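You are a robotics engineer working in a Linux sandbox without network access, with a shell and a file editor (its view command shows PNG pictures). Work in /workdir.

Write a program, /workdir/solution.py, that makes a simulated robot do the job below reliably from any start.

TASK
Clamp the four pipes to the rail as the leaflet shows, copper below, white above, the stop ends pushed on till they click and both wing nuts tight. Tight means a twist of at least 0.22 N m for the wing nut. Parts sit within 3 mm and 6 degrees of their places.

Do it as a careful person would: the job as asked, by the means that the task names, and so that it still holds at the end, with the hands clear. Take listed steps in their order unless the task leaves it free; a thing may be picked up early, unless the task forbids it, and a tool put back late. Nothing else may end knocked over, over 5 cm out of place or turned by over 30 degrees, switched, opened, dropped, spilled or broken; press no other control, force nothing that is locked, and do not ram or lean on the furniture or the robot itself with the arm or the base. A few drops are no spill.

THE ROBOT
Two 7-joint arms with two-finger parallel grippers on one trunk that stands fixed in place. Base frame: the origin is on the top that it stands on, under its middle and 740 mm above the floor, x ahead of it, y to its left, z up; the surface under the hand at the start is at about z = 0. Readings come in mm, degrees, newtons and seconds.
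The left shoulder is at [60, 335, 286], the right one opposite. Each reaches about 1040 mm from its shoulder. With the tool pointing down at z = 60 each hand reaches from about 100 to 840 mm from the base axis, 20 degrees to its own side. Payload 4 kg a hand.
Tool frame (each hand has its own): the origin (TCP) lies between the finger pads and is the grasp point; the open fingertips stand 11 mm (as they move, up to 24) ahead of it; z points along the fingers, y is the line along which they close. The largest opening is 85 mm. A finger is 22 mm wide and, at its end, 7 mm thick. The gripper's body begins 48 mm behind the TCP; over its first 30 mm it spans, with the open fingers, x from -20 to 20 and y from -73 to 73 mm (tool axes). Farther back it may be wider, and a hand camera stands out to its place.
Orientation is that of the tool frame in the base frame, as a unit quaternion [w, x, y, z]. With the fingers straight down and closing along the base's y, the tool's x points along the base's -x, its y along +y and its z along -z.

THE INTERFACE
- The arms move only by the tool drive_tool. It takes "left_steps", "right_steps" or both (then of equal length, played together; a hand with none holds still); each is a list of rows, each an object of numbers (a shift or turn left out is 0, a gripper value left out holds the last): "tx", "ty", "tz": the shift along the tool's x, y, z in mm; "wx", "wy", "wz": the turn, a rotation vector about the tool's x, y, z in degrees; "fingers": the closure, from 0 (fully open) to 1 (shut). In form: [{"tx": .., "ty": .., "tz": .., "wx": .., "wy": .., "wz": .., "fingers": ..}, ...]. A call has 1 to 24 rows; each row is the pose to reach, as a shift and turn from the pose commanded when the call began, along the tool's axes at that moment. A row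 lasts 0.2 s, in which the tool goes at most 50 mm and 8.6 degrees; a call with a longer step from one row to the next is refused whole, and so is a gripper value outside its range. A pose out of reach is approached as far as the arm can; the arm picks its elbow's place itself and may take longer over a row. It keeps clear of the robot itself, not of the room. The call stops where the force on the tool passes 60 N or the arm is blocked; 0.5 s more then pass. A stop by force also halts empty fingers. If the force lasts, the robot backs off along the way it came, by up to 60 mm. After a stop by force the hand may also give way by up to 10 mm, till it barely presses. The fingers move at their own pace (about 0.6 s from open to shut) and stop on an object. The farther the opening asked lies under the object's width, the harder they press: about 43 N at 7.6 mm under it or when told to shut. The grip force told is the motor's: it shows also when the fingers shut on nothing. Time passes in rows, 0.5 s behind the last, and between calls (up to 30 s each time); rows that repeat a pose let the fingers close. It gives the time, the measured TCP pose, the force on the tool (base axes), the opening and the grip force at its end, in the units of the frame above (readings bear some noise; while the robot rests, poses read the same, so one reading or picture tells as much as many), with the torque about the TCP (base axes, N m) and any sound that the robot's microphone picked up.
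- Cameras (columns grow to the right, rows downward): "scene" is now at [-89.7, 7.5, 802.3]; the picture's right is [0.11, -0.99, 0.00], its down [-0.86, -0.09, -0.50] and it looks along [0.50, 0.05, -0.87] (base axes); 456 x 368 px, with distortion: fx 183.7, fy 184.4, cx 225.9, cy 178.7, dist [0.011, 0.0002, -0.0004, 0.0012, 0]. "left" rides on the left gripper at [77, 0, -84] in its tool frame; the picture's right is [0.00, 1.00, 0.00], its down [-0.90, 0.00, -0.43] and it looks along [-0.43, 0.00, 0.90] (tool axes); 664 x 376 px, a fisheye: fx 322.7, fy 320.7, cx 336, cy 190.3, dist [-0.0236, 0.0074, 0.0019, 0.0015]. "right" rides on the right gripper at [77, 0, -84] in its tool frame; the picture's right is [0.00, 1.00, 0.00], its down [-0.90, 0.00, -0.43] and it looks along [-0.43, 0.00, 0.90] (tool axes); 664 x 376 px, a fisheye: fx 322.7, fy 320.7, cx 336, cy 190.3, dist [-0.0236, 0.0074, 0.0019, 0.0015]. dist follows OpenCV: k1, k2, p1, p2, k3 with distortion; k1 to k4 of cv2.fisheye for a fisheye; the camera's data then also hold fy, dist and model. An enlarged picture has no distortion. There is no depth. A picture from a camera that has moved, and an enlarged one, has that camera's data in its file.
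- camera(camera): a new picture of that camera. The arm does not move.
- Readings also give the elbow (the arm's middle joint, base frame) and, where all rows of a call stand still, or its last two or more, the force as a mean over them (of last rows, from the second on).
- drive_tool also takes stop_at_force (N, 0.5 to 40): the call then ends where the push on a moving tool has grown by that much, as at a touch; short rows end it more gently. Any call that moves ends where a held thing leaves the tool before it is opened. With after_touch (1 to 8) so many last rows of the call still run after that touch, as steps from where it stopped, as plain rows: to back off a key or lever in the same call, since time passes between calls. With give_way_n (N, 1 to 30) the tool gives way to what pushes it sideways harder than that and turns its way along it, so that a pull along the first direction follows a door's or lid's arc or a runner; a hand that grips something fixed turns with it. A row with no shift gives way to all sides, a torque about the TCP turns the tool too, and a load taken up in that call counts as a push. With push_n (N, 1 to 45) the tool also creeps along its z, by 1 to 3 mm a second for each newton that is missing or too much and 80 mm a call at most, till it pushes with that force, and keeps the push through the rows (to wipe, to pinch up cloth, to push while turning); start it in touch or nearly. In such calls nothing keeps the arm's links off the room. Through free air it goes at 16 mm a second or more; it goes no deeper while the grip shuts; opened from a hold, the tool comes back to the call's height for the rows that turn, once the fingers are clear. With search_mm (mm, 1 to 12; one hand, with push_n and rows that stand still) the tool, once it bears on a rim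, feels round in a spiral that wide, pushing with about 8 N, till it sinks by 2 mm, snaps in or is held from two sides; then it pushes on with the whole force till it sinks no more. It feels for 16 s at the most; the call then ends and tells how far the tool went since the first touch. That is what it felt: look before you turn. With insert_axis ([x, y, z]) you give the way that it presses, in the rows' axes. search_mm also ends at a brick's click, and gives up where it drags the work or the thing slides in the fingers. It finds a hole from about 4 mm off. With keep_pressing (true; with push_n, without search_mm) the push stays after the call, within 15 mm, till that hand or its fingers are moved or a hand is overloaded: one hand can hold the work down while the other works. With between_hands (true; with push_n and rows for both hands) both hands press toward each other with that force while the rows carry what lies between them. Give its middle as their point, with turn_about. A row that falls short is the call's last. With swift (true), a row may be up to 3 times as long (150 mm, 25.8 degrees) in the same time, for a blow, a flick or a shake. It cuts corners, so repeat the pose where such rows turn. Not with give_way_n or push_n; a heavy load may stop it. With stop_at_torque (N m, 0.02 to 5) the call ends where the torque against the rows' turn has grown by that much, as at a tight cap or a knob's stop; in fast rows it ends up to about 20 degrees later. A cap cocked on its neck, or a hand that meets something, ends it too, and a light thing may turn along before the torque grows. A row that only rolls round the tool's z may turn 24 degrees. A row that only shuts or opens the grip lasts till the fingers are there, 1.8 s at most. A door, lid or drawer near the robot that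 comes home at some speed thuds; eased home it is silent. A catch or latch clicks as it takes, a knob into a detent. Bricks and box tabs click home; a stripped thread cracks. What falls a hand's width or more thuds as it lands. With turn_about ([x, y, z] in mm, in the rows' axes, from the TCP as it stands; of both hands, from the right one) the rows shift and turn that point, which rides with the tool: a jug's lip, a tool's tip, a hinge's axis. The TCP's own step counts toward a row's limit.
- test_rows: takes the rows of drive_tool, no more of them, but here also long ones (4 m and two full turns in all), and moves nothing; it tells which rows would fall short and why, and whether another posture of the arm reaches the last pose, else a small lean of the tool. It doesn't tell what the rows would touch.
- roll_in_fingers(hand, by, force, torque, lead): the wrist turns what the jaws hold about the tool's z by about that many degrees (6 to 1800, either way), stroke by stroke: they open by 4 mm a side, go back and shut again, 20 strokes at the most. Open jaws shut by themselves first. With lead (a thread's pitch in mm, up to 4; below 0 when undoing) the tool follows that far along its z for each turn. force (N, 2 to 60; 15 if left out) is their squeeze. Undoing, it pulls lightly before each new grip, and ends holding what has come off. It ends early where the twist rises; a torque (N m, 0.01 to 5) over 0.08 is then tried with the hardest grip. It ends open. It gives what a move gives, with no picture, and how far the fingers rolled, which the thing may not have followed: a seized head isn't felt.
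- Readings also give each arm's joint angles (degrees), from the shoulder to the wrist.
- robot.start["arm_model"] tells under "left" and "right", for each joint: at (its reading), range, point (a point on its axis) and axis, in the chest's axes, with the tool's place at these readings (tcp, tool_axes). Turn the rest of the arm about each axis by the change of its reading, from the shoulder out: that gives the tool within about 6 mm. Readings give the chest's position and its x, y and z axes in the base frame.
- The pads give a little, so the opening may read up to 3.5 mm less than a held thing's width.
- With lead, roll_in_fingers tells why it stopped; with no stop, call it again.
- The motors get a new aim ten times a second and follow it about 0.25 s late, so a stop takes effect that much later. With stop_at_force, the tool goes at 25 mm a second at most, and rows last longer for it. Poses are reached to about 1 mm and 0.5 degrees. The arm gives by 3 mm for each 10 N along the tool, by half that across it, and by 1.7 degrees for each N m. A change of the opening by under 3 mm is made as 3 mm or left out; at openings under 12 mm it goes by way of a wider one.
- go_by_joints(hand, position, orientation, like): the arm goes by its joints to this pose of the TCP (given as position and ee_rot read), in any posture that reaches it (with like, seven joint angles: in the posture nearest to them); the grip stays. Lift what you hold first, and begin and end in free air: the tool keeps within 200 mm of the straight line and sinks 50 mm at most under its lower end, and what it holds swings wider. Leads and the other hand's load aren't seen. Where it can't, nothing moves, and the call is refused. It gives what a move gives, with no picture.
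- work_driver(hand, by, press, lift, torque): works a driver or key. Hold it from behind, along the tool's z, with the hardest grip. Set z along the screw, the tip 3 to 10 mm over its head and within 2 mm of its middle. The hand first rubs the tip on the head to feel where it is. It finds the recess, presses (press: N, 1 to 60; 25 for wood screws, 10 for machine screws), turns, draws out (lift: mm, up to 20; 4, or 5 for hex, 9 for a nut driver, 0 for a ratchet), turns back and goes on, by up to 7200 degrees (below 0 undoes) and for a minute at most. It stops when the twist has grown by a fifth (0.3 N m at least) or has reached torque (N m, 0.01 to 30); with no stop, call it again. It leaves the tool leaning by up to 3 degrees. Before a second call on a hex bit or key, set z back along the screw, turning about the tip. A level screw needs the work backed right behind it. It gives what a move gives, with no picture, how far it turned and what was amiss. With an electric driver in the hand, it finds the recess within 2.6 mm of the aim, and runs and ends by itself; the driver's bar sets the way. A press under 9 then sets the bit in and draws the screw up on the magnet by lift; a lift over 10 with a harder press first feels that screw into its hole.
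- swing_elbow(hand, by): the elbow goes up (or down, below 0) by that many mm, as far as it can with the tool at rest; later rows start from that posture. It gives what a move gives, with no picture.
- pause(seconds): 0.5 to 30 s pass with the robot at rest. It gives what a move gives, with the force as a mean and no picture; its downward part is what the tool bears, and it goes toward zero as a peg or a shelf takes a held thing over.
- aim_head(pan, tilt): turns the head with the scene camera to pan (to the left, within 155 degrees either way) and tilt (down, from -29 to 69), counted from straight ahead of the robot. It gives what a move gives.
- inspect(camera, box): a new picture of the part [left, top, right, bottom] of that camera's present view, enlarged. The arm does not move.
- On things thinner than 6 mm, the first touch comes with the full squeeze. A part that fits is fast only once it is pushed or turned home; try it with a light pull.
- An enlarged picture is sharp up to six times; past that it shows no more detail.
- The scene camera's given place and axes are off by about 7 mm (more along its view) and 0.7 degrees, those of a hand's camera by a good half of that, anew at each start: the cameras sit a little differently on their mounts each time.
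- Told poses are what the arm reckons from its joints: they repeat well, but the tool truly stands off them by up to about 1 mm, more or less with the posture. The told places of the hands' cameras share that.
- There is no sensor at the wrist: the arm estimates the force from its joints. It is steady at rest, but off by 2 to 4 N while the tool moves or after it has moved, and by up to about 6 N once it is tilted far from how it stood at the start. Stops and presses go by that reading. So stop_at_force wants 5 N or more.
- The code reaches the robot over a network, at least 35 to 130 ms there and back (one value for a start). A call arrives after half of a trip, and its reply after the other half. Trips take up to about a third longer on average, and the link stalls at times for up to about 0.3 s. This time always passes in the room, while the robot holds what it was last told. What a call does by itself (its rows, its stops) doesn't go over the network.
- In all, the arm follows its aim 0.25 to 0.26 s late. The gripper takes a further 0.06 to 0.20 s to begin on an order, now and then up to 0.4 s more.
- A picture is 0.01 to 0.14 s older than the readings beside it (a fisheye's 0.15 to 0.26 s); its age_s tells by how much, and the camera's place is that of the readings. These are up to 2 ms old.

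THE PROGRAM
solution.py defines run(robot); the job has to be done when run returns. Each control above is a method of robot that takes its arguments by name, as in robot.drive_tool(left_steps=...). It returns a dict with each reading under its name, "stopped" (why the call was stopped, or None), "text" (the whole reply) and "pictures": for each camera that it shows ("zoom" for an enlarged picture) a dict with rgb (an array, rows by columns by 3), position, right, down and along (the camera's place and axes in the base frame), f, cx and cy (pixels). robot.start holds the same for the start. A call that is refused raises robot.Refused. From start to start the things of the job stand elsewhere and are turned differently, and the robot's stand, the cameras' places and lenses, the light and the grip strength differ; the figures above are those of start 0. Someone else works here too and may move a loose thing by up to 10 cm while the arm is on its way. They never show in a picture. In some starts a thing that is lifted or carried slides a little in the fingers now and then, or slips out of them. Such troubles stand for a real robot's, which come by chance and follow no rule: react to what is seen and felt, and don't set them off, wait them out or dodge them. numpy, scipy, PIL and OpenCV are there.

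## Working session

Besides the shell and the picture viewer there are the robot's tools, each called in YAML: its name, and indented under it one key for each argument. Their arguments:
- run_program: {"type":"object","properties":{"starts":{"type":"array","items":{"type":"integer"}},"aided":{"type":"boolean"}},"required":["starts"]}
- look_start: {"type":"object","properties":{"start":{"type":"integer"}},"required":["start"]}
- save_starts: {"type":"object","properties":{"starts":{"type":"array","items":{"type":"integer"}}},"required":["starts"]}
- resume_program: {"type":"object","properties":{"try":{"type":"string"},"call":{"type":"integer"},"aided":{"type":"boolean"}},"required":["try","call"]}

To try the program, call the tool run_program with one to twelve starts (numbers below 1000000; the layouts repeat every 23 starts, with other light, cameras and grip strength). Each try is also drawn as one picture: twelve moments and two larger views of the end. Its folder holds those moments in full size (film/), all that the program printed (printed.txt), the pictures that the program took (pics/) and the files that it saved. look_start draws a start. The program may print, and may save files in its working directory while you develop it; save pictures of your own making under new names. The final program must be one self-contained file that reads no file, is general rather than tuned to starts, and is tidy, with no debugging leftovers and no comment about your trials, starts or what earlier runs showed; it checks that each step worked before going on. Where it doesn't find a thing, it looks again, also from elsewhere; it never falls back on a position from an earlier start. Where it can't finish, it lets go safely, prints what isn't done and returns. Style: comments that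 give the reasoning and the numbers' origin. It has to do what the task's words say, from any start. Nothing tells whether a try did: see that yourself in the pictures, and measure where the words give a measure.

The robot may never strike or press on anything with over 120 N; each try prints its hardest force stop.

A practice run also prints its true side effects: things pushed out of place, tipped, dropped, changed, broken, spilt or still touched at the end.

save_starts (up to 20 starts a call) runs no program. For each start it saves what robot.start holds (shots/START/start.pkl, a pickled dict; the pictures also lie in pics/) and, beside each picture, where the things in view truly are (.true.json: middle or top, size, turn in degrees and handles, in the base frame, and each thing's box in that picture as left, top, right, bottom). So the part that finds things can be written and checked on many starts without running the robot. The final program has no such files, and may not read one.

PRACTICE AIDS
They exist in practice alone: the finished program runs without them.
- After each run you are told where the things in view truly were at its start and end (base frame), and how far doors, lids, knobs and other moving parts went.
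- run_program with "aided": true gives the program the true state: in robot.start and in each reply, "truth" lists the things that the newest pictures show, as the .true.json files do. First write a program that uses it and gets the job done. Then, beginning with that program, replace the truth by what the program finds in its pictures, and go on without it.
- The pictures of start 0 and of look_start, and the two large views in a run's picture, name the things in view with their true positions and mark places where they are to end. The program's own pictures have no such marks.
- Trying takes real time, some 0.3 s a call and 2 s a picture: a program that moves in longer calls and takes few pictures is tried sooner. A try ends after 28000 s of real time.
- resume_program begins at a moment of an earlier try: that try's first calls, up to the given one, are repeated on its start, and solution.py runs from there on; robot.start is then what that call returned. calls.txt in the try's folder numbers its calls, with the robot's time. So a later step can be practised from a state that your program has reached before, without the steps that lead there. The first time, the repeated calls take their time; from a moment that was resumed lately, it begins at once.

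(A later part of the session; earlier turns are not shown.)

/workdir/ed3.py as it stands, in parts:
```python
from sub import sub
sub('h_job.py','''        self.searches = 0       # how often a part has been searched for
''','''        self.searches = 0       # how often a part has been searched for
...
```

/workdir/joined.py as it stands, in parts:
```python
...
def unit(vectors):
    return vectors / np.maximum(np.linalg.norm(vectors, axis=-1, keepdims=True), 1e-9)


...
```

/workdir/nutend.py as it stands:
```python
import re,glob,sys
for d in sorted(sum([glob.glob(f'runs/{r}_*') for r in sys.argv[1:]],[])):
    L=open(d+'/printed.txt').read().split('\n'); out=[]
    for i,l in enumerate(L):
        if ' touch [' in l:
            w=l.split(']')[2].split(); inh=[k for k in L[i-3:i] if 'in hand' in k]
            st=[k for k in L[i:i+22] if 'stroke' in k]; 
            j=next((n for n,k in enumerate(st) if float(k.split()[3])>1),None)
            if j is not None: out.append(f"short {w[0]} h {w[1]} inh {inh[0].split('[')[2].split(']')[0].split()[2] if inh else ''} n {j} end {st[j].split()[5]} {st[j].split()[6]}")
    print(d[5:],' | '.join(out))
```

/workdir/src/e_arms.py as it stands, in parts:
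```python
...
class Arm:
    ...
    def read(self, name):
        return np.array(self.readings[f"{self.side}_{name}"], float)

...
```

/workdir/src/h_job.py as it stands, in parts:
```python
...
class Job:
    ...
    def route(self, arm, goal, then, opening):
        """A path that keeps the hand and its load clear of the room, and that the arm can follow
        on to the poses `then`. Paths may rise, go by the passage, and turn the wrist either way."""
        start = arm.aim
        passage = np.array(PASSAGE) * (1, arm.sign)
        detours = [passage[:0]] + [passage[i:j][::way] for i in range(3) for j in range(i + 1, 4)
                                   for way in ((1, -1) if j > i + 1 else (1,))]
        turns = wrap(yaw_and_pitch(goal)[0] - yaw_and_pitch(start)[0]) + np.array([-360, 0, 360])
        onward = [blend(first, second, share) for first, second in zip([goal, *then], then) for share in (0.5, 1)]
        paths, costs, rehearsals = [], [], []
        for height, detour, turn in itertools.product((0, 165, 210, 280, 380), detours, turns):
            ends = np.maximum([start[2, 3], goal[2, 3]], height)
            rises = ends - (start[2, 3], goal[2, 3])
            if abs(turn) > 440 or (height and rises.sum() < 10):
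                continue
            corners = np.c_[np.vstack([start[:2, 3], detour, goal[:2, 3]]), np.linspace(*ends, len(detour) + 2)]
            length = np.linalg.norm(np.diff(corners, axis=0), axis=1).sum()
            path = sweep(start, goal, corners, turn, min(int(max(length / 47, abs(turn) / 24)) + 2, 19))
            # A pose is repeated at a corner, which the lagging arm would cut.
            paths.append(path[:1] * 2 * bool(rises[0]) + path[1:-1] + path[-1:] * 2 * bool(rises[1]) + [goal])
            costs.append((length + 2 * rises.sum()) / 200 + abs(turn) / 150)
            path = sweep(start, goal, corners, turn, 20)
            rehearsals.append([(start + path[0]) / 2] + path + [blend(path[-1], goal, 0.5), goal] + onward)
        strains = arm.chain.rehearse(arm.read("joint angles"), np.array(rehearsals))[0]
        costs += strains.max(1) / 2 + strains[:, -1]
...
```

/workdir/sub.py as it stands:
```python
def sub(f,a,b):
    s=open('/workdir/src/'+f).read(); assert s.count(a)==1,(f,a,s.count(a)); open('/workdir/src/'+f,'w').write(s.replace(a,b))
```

```bash
cd /workdir; for r in runs/047_*; do echo == $r; grep 'LW\|SETBACK\|!!\|leaflet\|??' $r/printed.txt | grep -v snap | cut -c1-170 | head -24; done; python nutend.py runs/047_* 2>&1 | tail -20
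```

```text
== runs/047_start147
[23 32s] leaflet 0.94 [ 408. -442.    0.   -0.   -0. -122.]
   ?? 44 left hand would fall short: row 15 (row 15: joint 4 at its end (1 is at the shoulder); short by 39.0 mm and 5.0 degrees; no clear posture reaches the last pose f
   ?? 45 left hand would fall short: row 20, 21, 22 (row 20: joint 4 at its end (1 is at the shoulder); short by 47.0 mm and 4.0 degrees; no clear posture reaches the las
   ?? 46 left hand would fall short: row 4, 5, 6, 7, 8, 9, 10, 11, 12 (row 4: joint 6, 7 at its end (1 is at the shoulder); short by 15.0 mm and 21.0 degrees; no clear po
   ?? 47 left hand would fall short: row 1, 2, 18, 19, 20, 21, 22 (row 1: joint 6 at its end (1 is at the shoulder); short by 10.0 mm and 1.0 degrees; no clear posture re
   ?? 48 left hand would fall short: row 8, 9, 10, 11, 12, 13, 14, 15, 16, 17, 18, 19 (row 8: joint 6, 7 at its end (1 is at the shoulder); short by 2.0 mm and 3.0 degree
[59 87s] leaflet 0.97 [ 408. -438.    0.   -0.   -0. -122.]
== runs/047_start148
[24 35s] leaflet 0.95 [ 448.  -432.     0.    -0.    -0.  -132.5]
   ?? 46 left hand would fall short: row 8, 9, 10, 11, 12, 13, 14, 15, 16, 17, 18, 19 (row 8: joint 6, 7 at its end (1 is at the shoulder); short by 2.0 mm and 3.0 degree
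   ?? 47 left hand would fall short: row 4, 5, 6, 7, 8, 9, 10, 11, 12 (row 4: joint 6, 7 at its end (1 is at the shoulder); short by 15.0 mm and 21.0 degrees; no clear po
   ?? 48 left hand would fall short: row 5, 6, 7, 8 (row 5: joint 4, 6 at its end (1 is at the shoulder); short by 8.0 mm and 4.0 degrees; no clear posture reaches the la
   ?? 49 left hand would fall short: row 4 (row 4: joint 4 at its end (1 is at the shoulder); short by 43.0 mm and 21.0 degrees; no clear posture reaches the last pose fr
   ?? 50 left hand would fall short: row 5, 6, 7, 8 (row 5: joint 6 at its end (1 is at the shoulder); short by 44.0 mm and 22.0 degrees; no clear posture reaches the las
[62 101s] leaflet 0.98 [ 448.  -430.     0.    -0.    -0.  -133.5]
   LW 427 drive_tool 17.7 [ 445. -436.  418.] [ 449. -420.  419.]
   LW 428 drive_tool 17.7 [ 445. -436.  418.] [ 449. -420.  419.]
[594 1068s] SETBACK the right hand closed to 0 mm instead of 30
== runs/047_start152
[24 34s] leaflet 0.94 [ 430.  -348.     0.    -0.    -0.  -132.5]
[53 84s] leaflet 0.96 [ 428.  -354.     0.    -0.    -0.  -132.5]
== runs/047_start156
[25 36s] leaflet 0.95 [ 390. -442.    0.   -0.   -0. -131.]
[55 87s] leaflet 0.97 [ 392.  -446.     0.    -0.    -0.  -131.5]
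[362 661s] SETBACK the right hand closed to 0 mm instead of 30
== runs/047_start158
[23 33s] leaflet 0.93 [ 392. -396.    0.   -0.   -0. -122.]
[52 83s] leaflet 0.97 [ 396.  -398.     0.    -0.    -0.  -123.5]
[462 828s] SETBACK the left hand closed to 0 mm instead of 30
== runs/047_start166
[25 36s] leaflet 0.98 [ 482.  -372.     0.    -0.    -0.  -128.5]
   ?? 45 left hand would fall short: row 4, 5, 6, 7, 8, 9, 10, 11, 12 (row 4: joint 6, 7 at its end (1 is at the shoulder); short by 14.0 mm and 20.0 degrees; no clear po
   ?? 46 left hand would fall short: row 6, 7, 8, 9, 10, 11, 12, 13, 14 (row 6: joint 6, 7 at its end (1 is at the shoulder); short by 13.0 mm and 7.0 degrees; no clear p
   ?? 47 left hand would fall short: row 4 (row 4: joint 4 at its end (1 is at the shoulder); short by 40.0 mm and 20.0 degrees; no clear posture reaches the last pose fr
   ?? 48 left hand would fall short: row 5, 6, 7, 8 (row 5: joint 4 at its end (1 is at the shoulder); short by 5.0 mm and 2.0 degrees; no clear posture reaches the last 
   ?? 49 left hand would fall short: row 8, 9, 10, 11, 12, 13, 14, 15, 16, 17, 18 (row 8: joint 6, 7 at its end (1 is at the shoulder); short by 14.0 mm and 9.0 degrees; 
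[60 90s] leaflet 0.96 [ 482.  -372.     0.    -0.    -0.  -128.5]
   LW 396 drive_tool 21.7 [ 454. -407.  411.] [ 450. -423.  412.]
   LW 397 drive_tool 13.3 [ 461. -407.  388.] [ 457. -423.  389.]
   LW 398 drive_tool 13.3 [ 461. -407.  388.] [ 457. -423.  390.]
   ?? 400 right hand would fall short: row 1, 2, 3 (row 1: joint 4 at its end (1 is at the shoulder); short by 65.0 mm and 0.0 degrees; another posture of the arm reaches
   ?? 401 right hand would fall short: row 1, 2, 3 (row 1: joint 4 at its end (1 is at the shoulder); short by 65.0 mm and 0.0 degrees; another posture of the arm reaches
   ?? 402 right hand would fall short: row 1, 2, 3, 4 (row 1: joint 4 at its end (1 is at the shoulder); short by 173.0 mm and 0.0 degrees; another posture of the arm rea
   ?? 403 right hand would fall short: row 1, 2, 3, 4 (row 1: joint 4 at its end (1 is at the shoulder); short by 173.0 mm and 0.0 degrees; another posture of the arm rea
   ?? 404 right hand would fall short: row 14, 15, 16, 17, 18, 19, 20, 21, 22, 23 (row 14: the arm would meet the robot's body; short by 13.0 mm and 1.0 degrees; another 
[404 713s] SETBACK the right arm has no way to [ 409. -104.  169.]
   LW 407 drive_tool 19.9 [ 453. -426.  401.] [ 456. -423.  393.]
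   LW 790 drive_tool 21.0 [ 466. -272.  382.] [ 456. -231.  387.]
   LW 791 drive_tool 21.0 [ 466. -272.  382.] [ 456. -231.  387.]
== runs/047_start167
[23 31s] leaflet 0.92 [ 404.  -440.     0.    -0.    -0.  -126.5]
   ?? 27 left hand would fall short: row 4, 5, 6, 7, 8, 9, 10, 11, 12 (row 4: joint 6, 7 at its end (1 is at the shoulder); short by 16.0 mm and 23.0 degrees; no clear po
   ?? 28 left hand would fall short: row 5, 6, 7, 8 (row 5: joint 4, 6 at its end (1 is at the shoulder); short by 16.0 mm and 8.0 degrees; no clear posture reaches the l
   ?? 29 left hand would fall short: row 4, 5, 6, 7, 8 (row 4: joint 6 at its end (1 is at the shoulder); short by 10.0 mm and 5.0 degrees; no clear posture reaches the l
   ?? 30 left hand would fall short: row 3, 4 (row 3: joint 4 at its end (1 is at the shoulder); short by 8.0 mm and 4.0 degrees; no clear posture reaches the last pose f
   ?? 31 left hand would fall short: row 15 (row 15: joint 4 at its end (1 is at the shoulder); short by 46.0 mm and 6.0 degrees; no clear posture reaches the last pose f
[57 82s] leaflet 0.95 [ 398. -434.    0.   -0.   -0. -127.]
```

View /workdir/runs/047_start158/film.png

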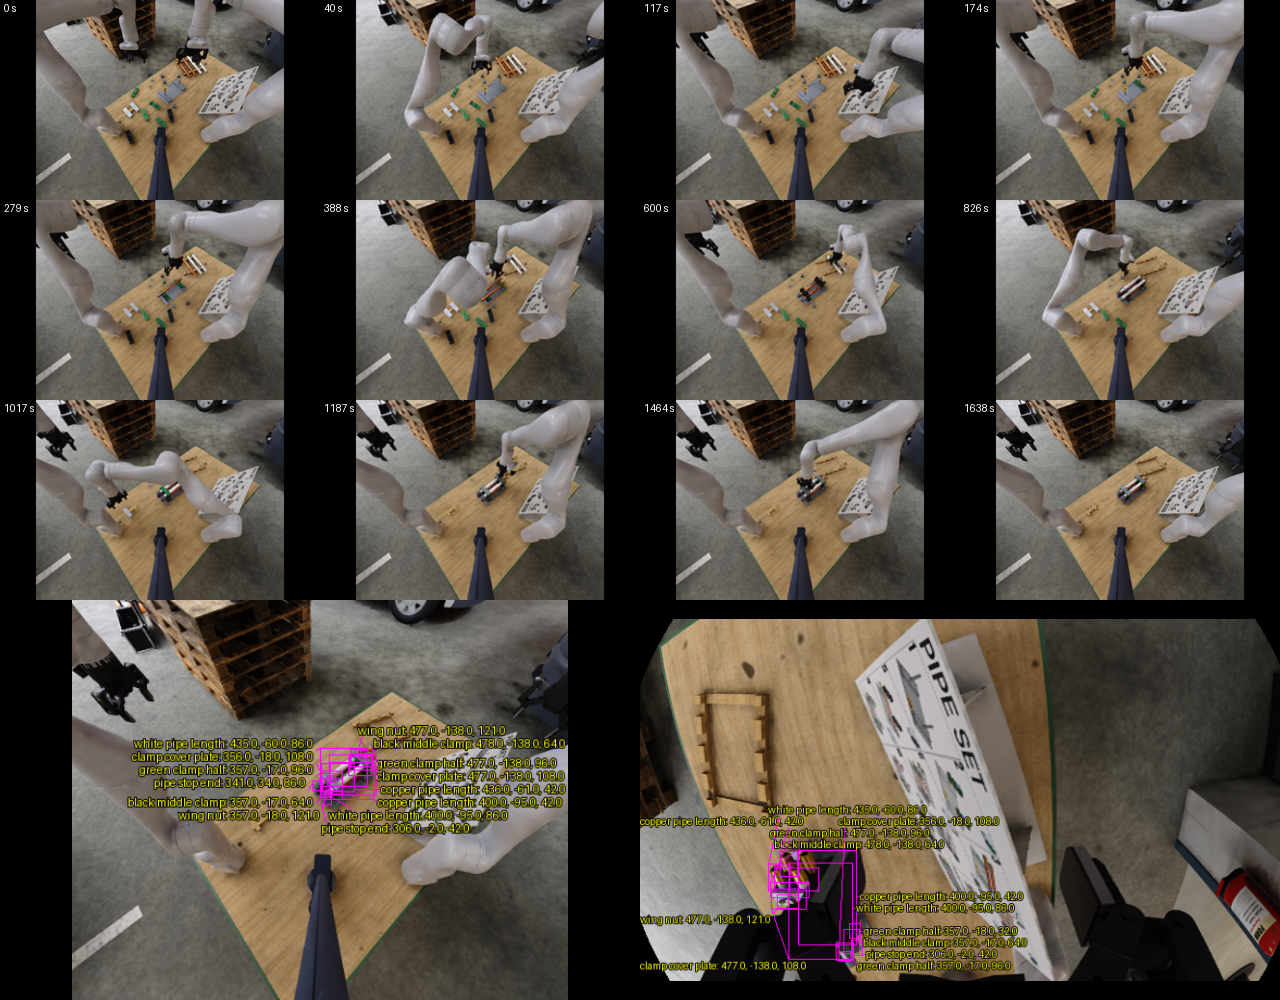

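```bash
cd /workdir && python - <<'E'
from sub import sub
sub('h_job.py','''        paths, costs, rehearsals = [], [], []
''','''        # An arm that is nearly stretched can only rise if it draws in.
        inward = unit((arm.chain.shoulder - start[:3, 3])[:2]) / 2 * (abs(arm.read("joint angles")[3]) < 35)
        paths, costs, rehearsals = [], [], []
''')
sub('h_job.py','''            corners = np.c_[np.vstack([start[:2, 3], detour, goal[:2, 3]]), np.linspace(*ends, len(detour) + 2)]
''','''            corners = np.vstack([start[:2, 3] + rises[0] * inward, detour, goal[:2, 3]])
            corners = np.c_[corners, np.linspace(*ends, len(corners))]
''')
E
./build.sh x_log.py; python -c "print([s%23 for s in (189,168,169,172,173,174,176)])"; cat src/g_plans.py
```

```text
2391 solution.py
[5, 7, 8, 11, 12, 13, 15]
# ---------------------------------------------------------------------------- planning

# `hold` is the part's pose in the tool's frame. `placement` is its place in the rail's frame, or None
# if it is only to be set down elsewhere, with the hand at `last_pitch`.
Plan = namedtuple("Plan", "cost arm part grasp hold width placement last_pitch opening", defaults=[None])
PITCHES = (0, -15, 15, -30, 30)
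PITCH_RANGE = (-60, 45)     # beyond it, the back of the hand or its camera meets the table


def tippings(kind):
    """Pairs of the hand's pitch as it takes a part, and the turn by which it then tips it. A nut rights
    itself from a tilt of up to 49 degrees, so the hand may leave the last 35 of a turn to it."""
    return [(45, 90), (-45, -90)] + [(15, 90), (0, 90), (-15, -90), (45, 125), (-45, -125)] * (kind is NUT)


def same_way_up(first, second):
    return first[2, :3] @ second[2, :3] > 0.9


def placements(kind, place, goal):
    """The poses that count as the goal and that a part can be brought into without tipping it."""
    return [goal @ twin for twin in kind.twins if same_way_up(goal @ twin, place)]


def on_wings(kind, width):
    """Whether a grip is from one wing tip of a nut to the other."""
    return kind is NUT and width == NUT.widths[0]


def grasp_at(point, yaw, pitch, dip, width):
    """The tool's pose with the pads on a point, and their lowest corners `dip` below it.
    Leaning fingers reach further on; at 45 degrees these corners lie right under the point."""
    fingertips = tool_pose((pitch / 6.5, 0, PAD * abs(np.sin(np.radians(pitch))) - dip), 0, pitch)
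    return pose(point, Z * yaw) @ fingertips @ shift(z=-tip(width))


def plain_grasps(kind):
    """Grasps across a part's width, in its level frame, each with a cost for being off the middle or
    shallow, and whether the part can be fitted in it. A stop end is pushed on with the camera over its
    mouth and the wrist not leaning toward the other hand; a nut is turned about the tool's axis."""
    for facing, offset, pitch, dip in itertools.product((0, 180), kind.offsets, PITCHES, kind.dips):
        yield (abs(offset) / 25 + abs(pitch) / 15 + kind.dips[0] - dip,
               grasp_at(offset * X, facing, pitch, dip, kind.widths[1]),
               {STOP_END: facing == 0 and pitch <= 0, NUT: pitch == 0}.get(kind, True))


def lifting_grasps(kind, place):
    """Grasps just to move a part, however it lies, with their costs, holds, widths, and the part's breadth
    between the fingers. These close level, and so turn the part square to their pads."""
    for axis, width in kind.widths.items():
        for roll in range(0, 180 if kind.is_round and axis else 1, 15):
            part = place @ spin(X, roll)
            slope, across = abs(part[2, axis]), unit(part[:3, axis] * (1, 1, 0))
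            if slope > (0.14 if kind.is_round else 0.72):
                continue
            square = pose(part[:3, 3], Rotation.align_vectors([across], [part[:3, axis]])[0].as_matrix() @ part[:3, :3])
            breadth = max(round(np.ptp(apply(part, kind.model.points) @ across)), width)
            tilt_cost = slope * (50 if on_wings(kind, width) else 5)
            for facing, offset, pitch, dip in itertools.product(
                    (-90, 90), kind.offsets, range(-45, 46, 15), (8, 5, 1.5, 0)):
                # Leaning pads have to go deeper. Gripped near its lower end, a steep part would meet the palm.
                if abs(pitch) <= 10 * dip and offset * part[2, 0] > -12:
                    grasp = grasp_at(apply(part, offset * X), heading(across) + facing, pitch, dip, width)
                    cost = abs(offset) / 25 + abs(pitch) / 15 + (8 - dip) / 2 + tilt_cost
                    yield cost, grasp, inverse(grasp) @ square, width, breadth


def tipping_grasps(kind, place, moves):
    """Grasps of a part that lies the wrong way up, for some pairs of a pitch and a turn; with their costs,
    holds and widths, the hand's last pitch, and the part's pose afterward. The pads' corners stay inside
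    the part's present bottom and the face that comes to lie below."""
    stands_round = kind.is_round and abs(place[2, 0]) > 0.7
    for roll, (axis, width), facing, (pitch, turn) in itertools.product(
            range(0, 180 if stands_round else 1, 30), kind.widths.items(), (-90, 90), moves):
        part, way = place @ spin(X, roll), np.sign(turn)
        frame = pose(part[:3, 3], Z * (heading(part[:3, axis]) + facing))
        after, slope = frame @ spin(Y, turn) @ inverse(frame) @ part, abs(part[2, axis])
        if slope < 0.45 and any(placements(kind, after, rest) for rest in kind.rests):
            x, _, z = apply(inverse(frame) @ part, kind.model.points).T
            contact = apply(inverse(frame) @ part, WING_EDGE * on_wings(kind, width))[0]
            sin, cos = PAD * np.abs([np.sin(np.radians(pitch)), np.cos(np.radians(pitch))])
            ahead = way * min((way * x).max() - cos - 1.3, way * contact + abs(pitch) / 6.5)
            # A rolled nut creeps out from between level pads, so the hand rolls with it, though only by
            # so much that the lower finger still gets the low wing. A leaning pad's corner would miss that.
            lean = 0.6 * np.degrees(np.arcsin(part[2, axis])) * np.sign(part[:3, axis] @ frame[:3, 1])
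            grasp = frame @ spin(X, lean) @ tool_pose((ahead, 0, 0), 0, pitch) @ shift(z=-tip(width))
            depth = max(part[2, 3] + z.min() + 0.6, part[2, 3] - 8.5 - sin) - lowest(grasp, width)
            grasp = shift(*frame[:3, :3] @ spin(X, lean)[:3, 2] * depth / np.cos(np.radians(lean))) @ grasp
            cost = abs(pitch - turn - np.clip(pitch - turn, *PITCH_RANGE)) / 15 + slope * abs(pitch)
            yield cost, grasp, inverse(grasp) @ part, width, pitch - turn, after


def turns_needed(kind, place, goal, most=2):
    if placements(kind, place, goal):
        return 0
    grasps = tipping_grasps(kind, place, [move for move in tippings(kind) if abs(move[0]) == 45]) if most else ()
    return 1 + min((turns_needed(kind, after, goal, most - 1) for *_, after in grasps), default=np.inf)


def room(tool, width, bodies, margins=(20, 12, 8)):
    """What it costs to bring the open hand down to a pose, and the opening that suits it best."""
    options = []
    for margin in margins:
        points = Body(hand_model(width + margin), tool).points
        least = min(clearance(points + height * Z, bodies) for height in (0, 20, 50, HOVER))
        cost = (max(9 - least, 0) / 4) ** 2 + (margins[0] - margin) / 8
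        options.append((cost if least > 2 else np.inf, width + margin))
        if least > 9:
            break
    return min(options)


def is_shallow(plan):
    """Whether the fingertips have to go right down to what the part lies on: for a cover, which is
    thin, and for a nut's wings, one of which may lie on the table."""
    height = lowest(plan.grasp, plan.width)
    if plan.part.kind is COVER:
        return height > plan.part.pose[2, 3] - 3
    return on_wings(plan.part.kind, plan.width) and height < 1.5


def cheapest(candidates, complete):
    """The best of some plans whose costs can only grow when they are worked out in full."""
    best = None
    for candidate in sorted(candidates, key=lambda candidate: candidate.cost):
        if candidate.cost >= (best.cost if best else np.inf):
            break
        candidate = complete(candidate)
        if candidate.cost < (best.cost if best else np.inf):
            best = candidate
    return best


class Planner:
    """Chooses arms, grasps and places to set things down."""

    def __init__(self, table, arms):
        self.table, self.arms = table, arms
        self.barred = []    # pairs of an arm and a pose that it turned out not to reach

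    def strain(self, arm, tool):
        if any(arm is other and np.less(gap(tool, place), (12, 10)).all() for other, place in self.barred):
            return np.inf
        return max(arm.chain.cost(tool), arm.chain.cost(raised(tool, HOVER)))

    def options(self, part, goal, fitters):
        """Ways to take a part: to fit it, to tip it toward the right way up, or to move it where it is handier."""
        kind, turns = part.kind, 0 if part.stray else min(turns_needed(part.kind, part.pose, goal), 3)
        # Two turns are seldom needed, so first look at a part that may lie otherwise than it seemed.
        base = 6 * turns - 4 * (turns > 1 and bool(part.guesses)) + 12 * (part.trust < SURE)
        lifts = list(lifting_grasps(kind, part.pose))
        tips = list(tipping_grasps(kind, part.pose, tippings(kind))) if turns else []
        for arm in self.arms:
            def plan(cost, grasp, hold, width, placement, last_pitch, breadth=None):
                cost += base + self.strain(arm, grasp) + gap(arm.aim, grasp)[0] / 400
                return Plan(cost if lowest(grasp, width) > 0 else np.inf,
                            arm, part, grasp, hold, width, placement, last_pitch, breadth or width)

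            for cost, relative, suits in plain_grasps(kind) if turns == 0 and not part.stray else ():
                grasp = level(part.pose) @ relative
                hold = inverse(grasp) @ part.pose
                for placement in placements(kind, part.pose, goal) if suits and arm in fitters else ():
                    target = arm.rail @ placement @ inverse(hold)
                    yield plan(cost + self.strain(arm, target), grasp, hold, kind.widths[1], placement, None)
            for cost, grasp, hold, width, pitch, after in tips:
                if turns_needed(kind, after, goal, 1) < turns:
                    yield plan(cost + 0.5 * (arm not in fitters), grasp, hold, width, None, pitch)
            for cost, grasp, hold, width, breadth in lifts:
                yield plan(cost + 12 * (not part.stray), grasp, hold, width, None, yaw_and_pitch(grasp)[1], breadth)

    def choose(self, parts, goal, fitters):
        """The best plan for getting one of these parts to the goal, or None."""
        def complete(plan):
            bodies = self.table.bodies(plan.part, SURE)     # a doubtful find is left to the hand's sense of touch
            grasp = raised(plan.grasp, 4 * (is_shallow(plan) and plan.part.kind is COVER))
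            cost, opening = room(grasp, plan.opening, bodies, (10,) if is_shallow(plan) else (20, 12, 8))
            if plan.placement is None and clearance(Body(finger_model(plan.width), grasp).points, bodies) < 1:
                cost = np.inf
            if plan.placement is not None and cost < np.inf:
                cost += room(self.table.rail @ plan.placement @ inverse(plan.hold), plan.width, bodies, (12, 8))[0]
            return plan._replace(cost=plan.cost + cost, opening=opening)

        return cheapest([plan for part in parts for plan in self.options(part, goal, fitters)], complete)

    def must_move(self, part, goal):
        """Whether a part has fallen, is in the way, or will be shut in by the assembly as that grows."""
        bodies, plans = self.table.finished + ROBOT_BODIES, self.options(part, goal, ())
        doubt = 10 if part.kind in SMALL and part.trust < 1 else 1     # in the place of a part seen from afar
        return part.stray or clearance(part.body.points, [self.table.workspace]) < doubt or (
            gap(part.pose, self.table.rail)[0] < 280
            and not any(room(plan.grasp, plan.width, bodies)[0] < 2 for plan in plans if plan.cost < np.inf))

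    def parking(self, arm, pitch, goal, fitters):
        """The best way for a hand at this pitch to set its load down, with the next grasp in mind."""
        kind, hold, bodies = arm.load.kind, arm.load.pose, self.table.bodies() + self.table.finished
        # However the part has turned between the pads, it is to lie square on the table, or in one of its rests.
        ups = np.vstack([np.eye(3), -np.eye(3)] + [(rest @ twin)[2, :3] for rest in kind.rests for twin in kind.twins])
        ups = ups @ (tool_pose((0, 0, 0), 0, pitch) @ hold)[:3, :3].T
        pitch += np.degrees(np.arcsin(ups[ups[:, 2].argmax(), 0]))

        def on_table(pitch):
            turn = (tool_pose((0, 0, 0), 0, pitch) @ hold)[:3, :3]
            return pose(-Z * (kind.model.points @ turn[2]).min(), turn)

        lying, tool = on_table(pitch), on_table(np.clip(pitch, *PITCH_RANGE)) @ inverse(hold)
        candidates = []
        for (cost, spot), yaw in itertools.product(self.table.free_spots(arm.aim[:2, 3]), range(0, 360, 30)):
            place = pose([*spot, 0], Z * yaw)
            candidates.append(Plan(cost + self.strain(arm, place @ tool) + gap(arm.aim, place @ tool)[1] / 200, arm,
                                   Part(kind, place @ lying), place @ tool, hold, arm.width, None, pitch))

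        def complete(plan):
            cost, opening = room(plan.grasp, plan.width, bodies, (16, 10))
            cramped = clearance(plan.part.body.points, bodies + [self.table.workspace]) < 10
            if cramped or not self.table.holds(plan.part):
                cost = np.inf
            if cost < np.inf and goal is not None:
                later = self.choose([plan.part], goal, fitters)
                cost += min(later.cost if later else np.inf, 30) / 2
            return plan._replace(cost=plan.cost + cost, opening=opening)

        return cheapest(sorted(candidates, key=lambda plan: plan.cost)[:24], complete)
```

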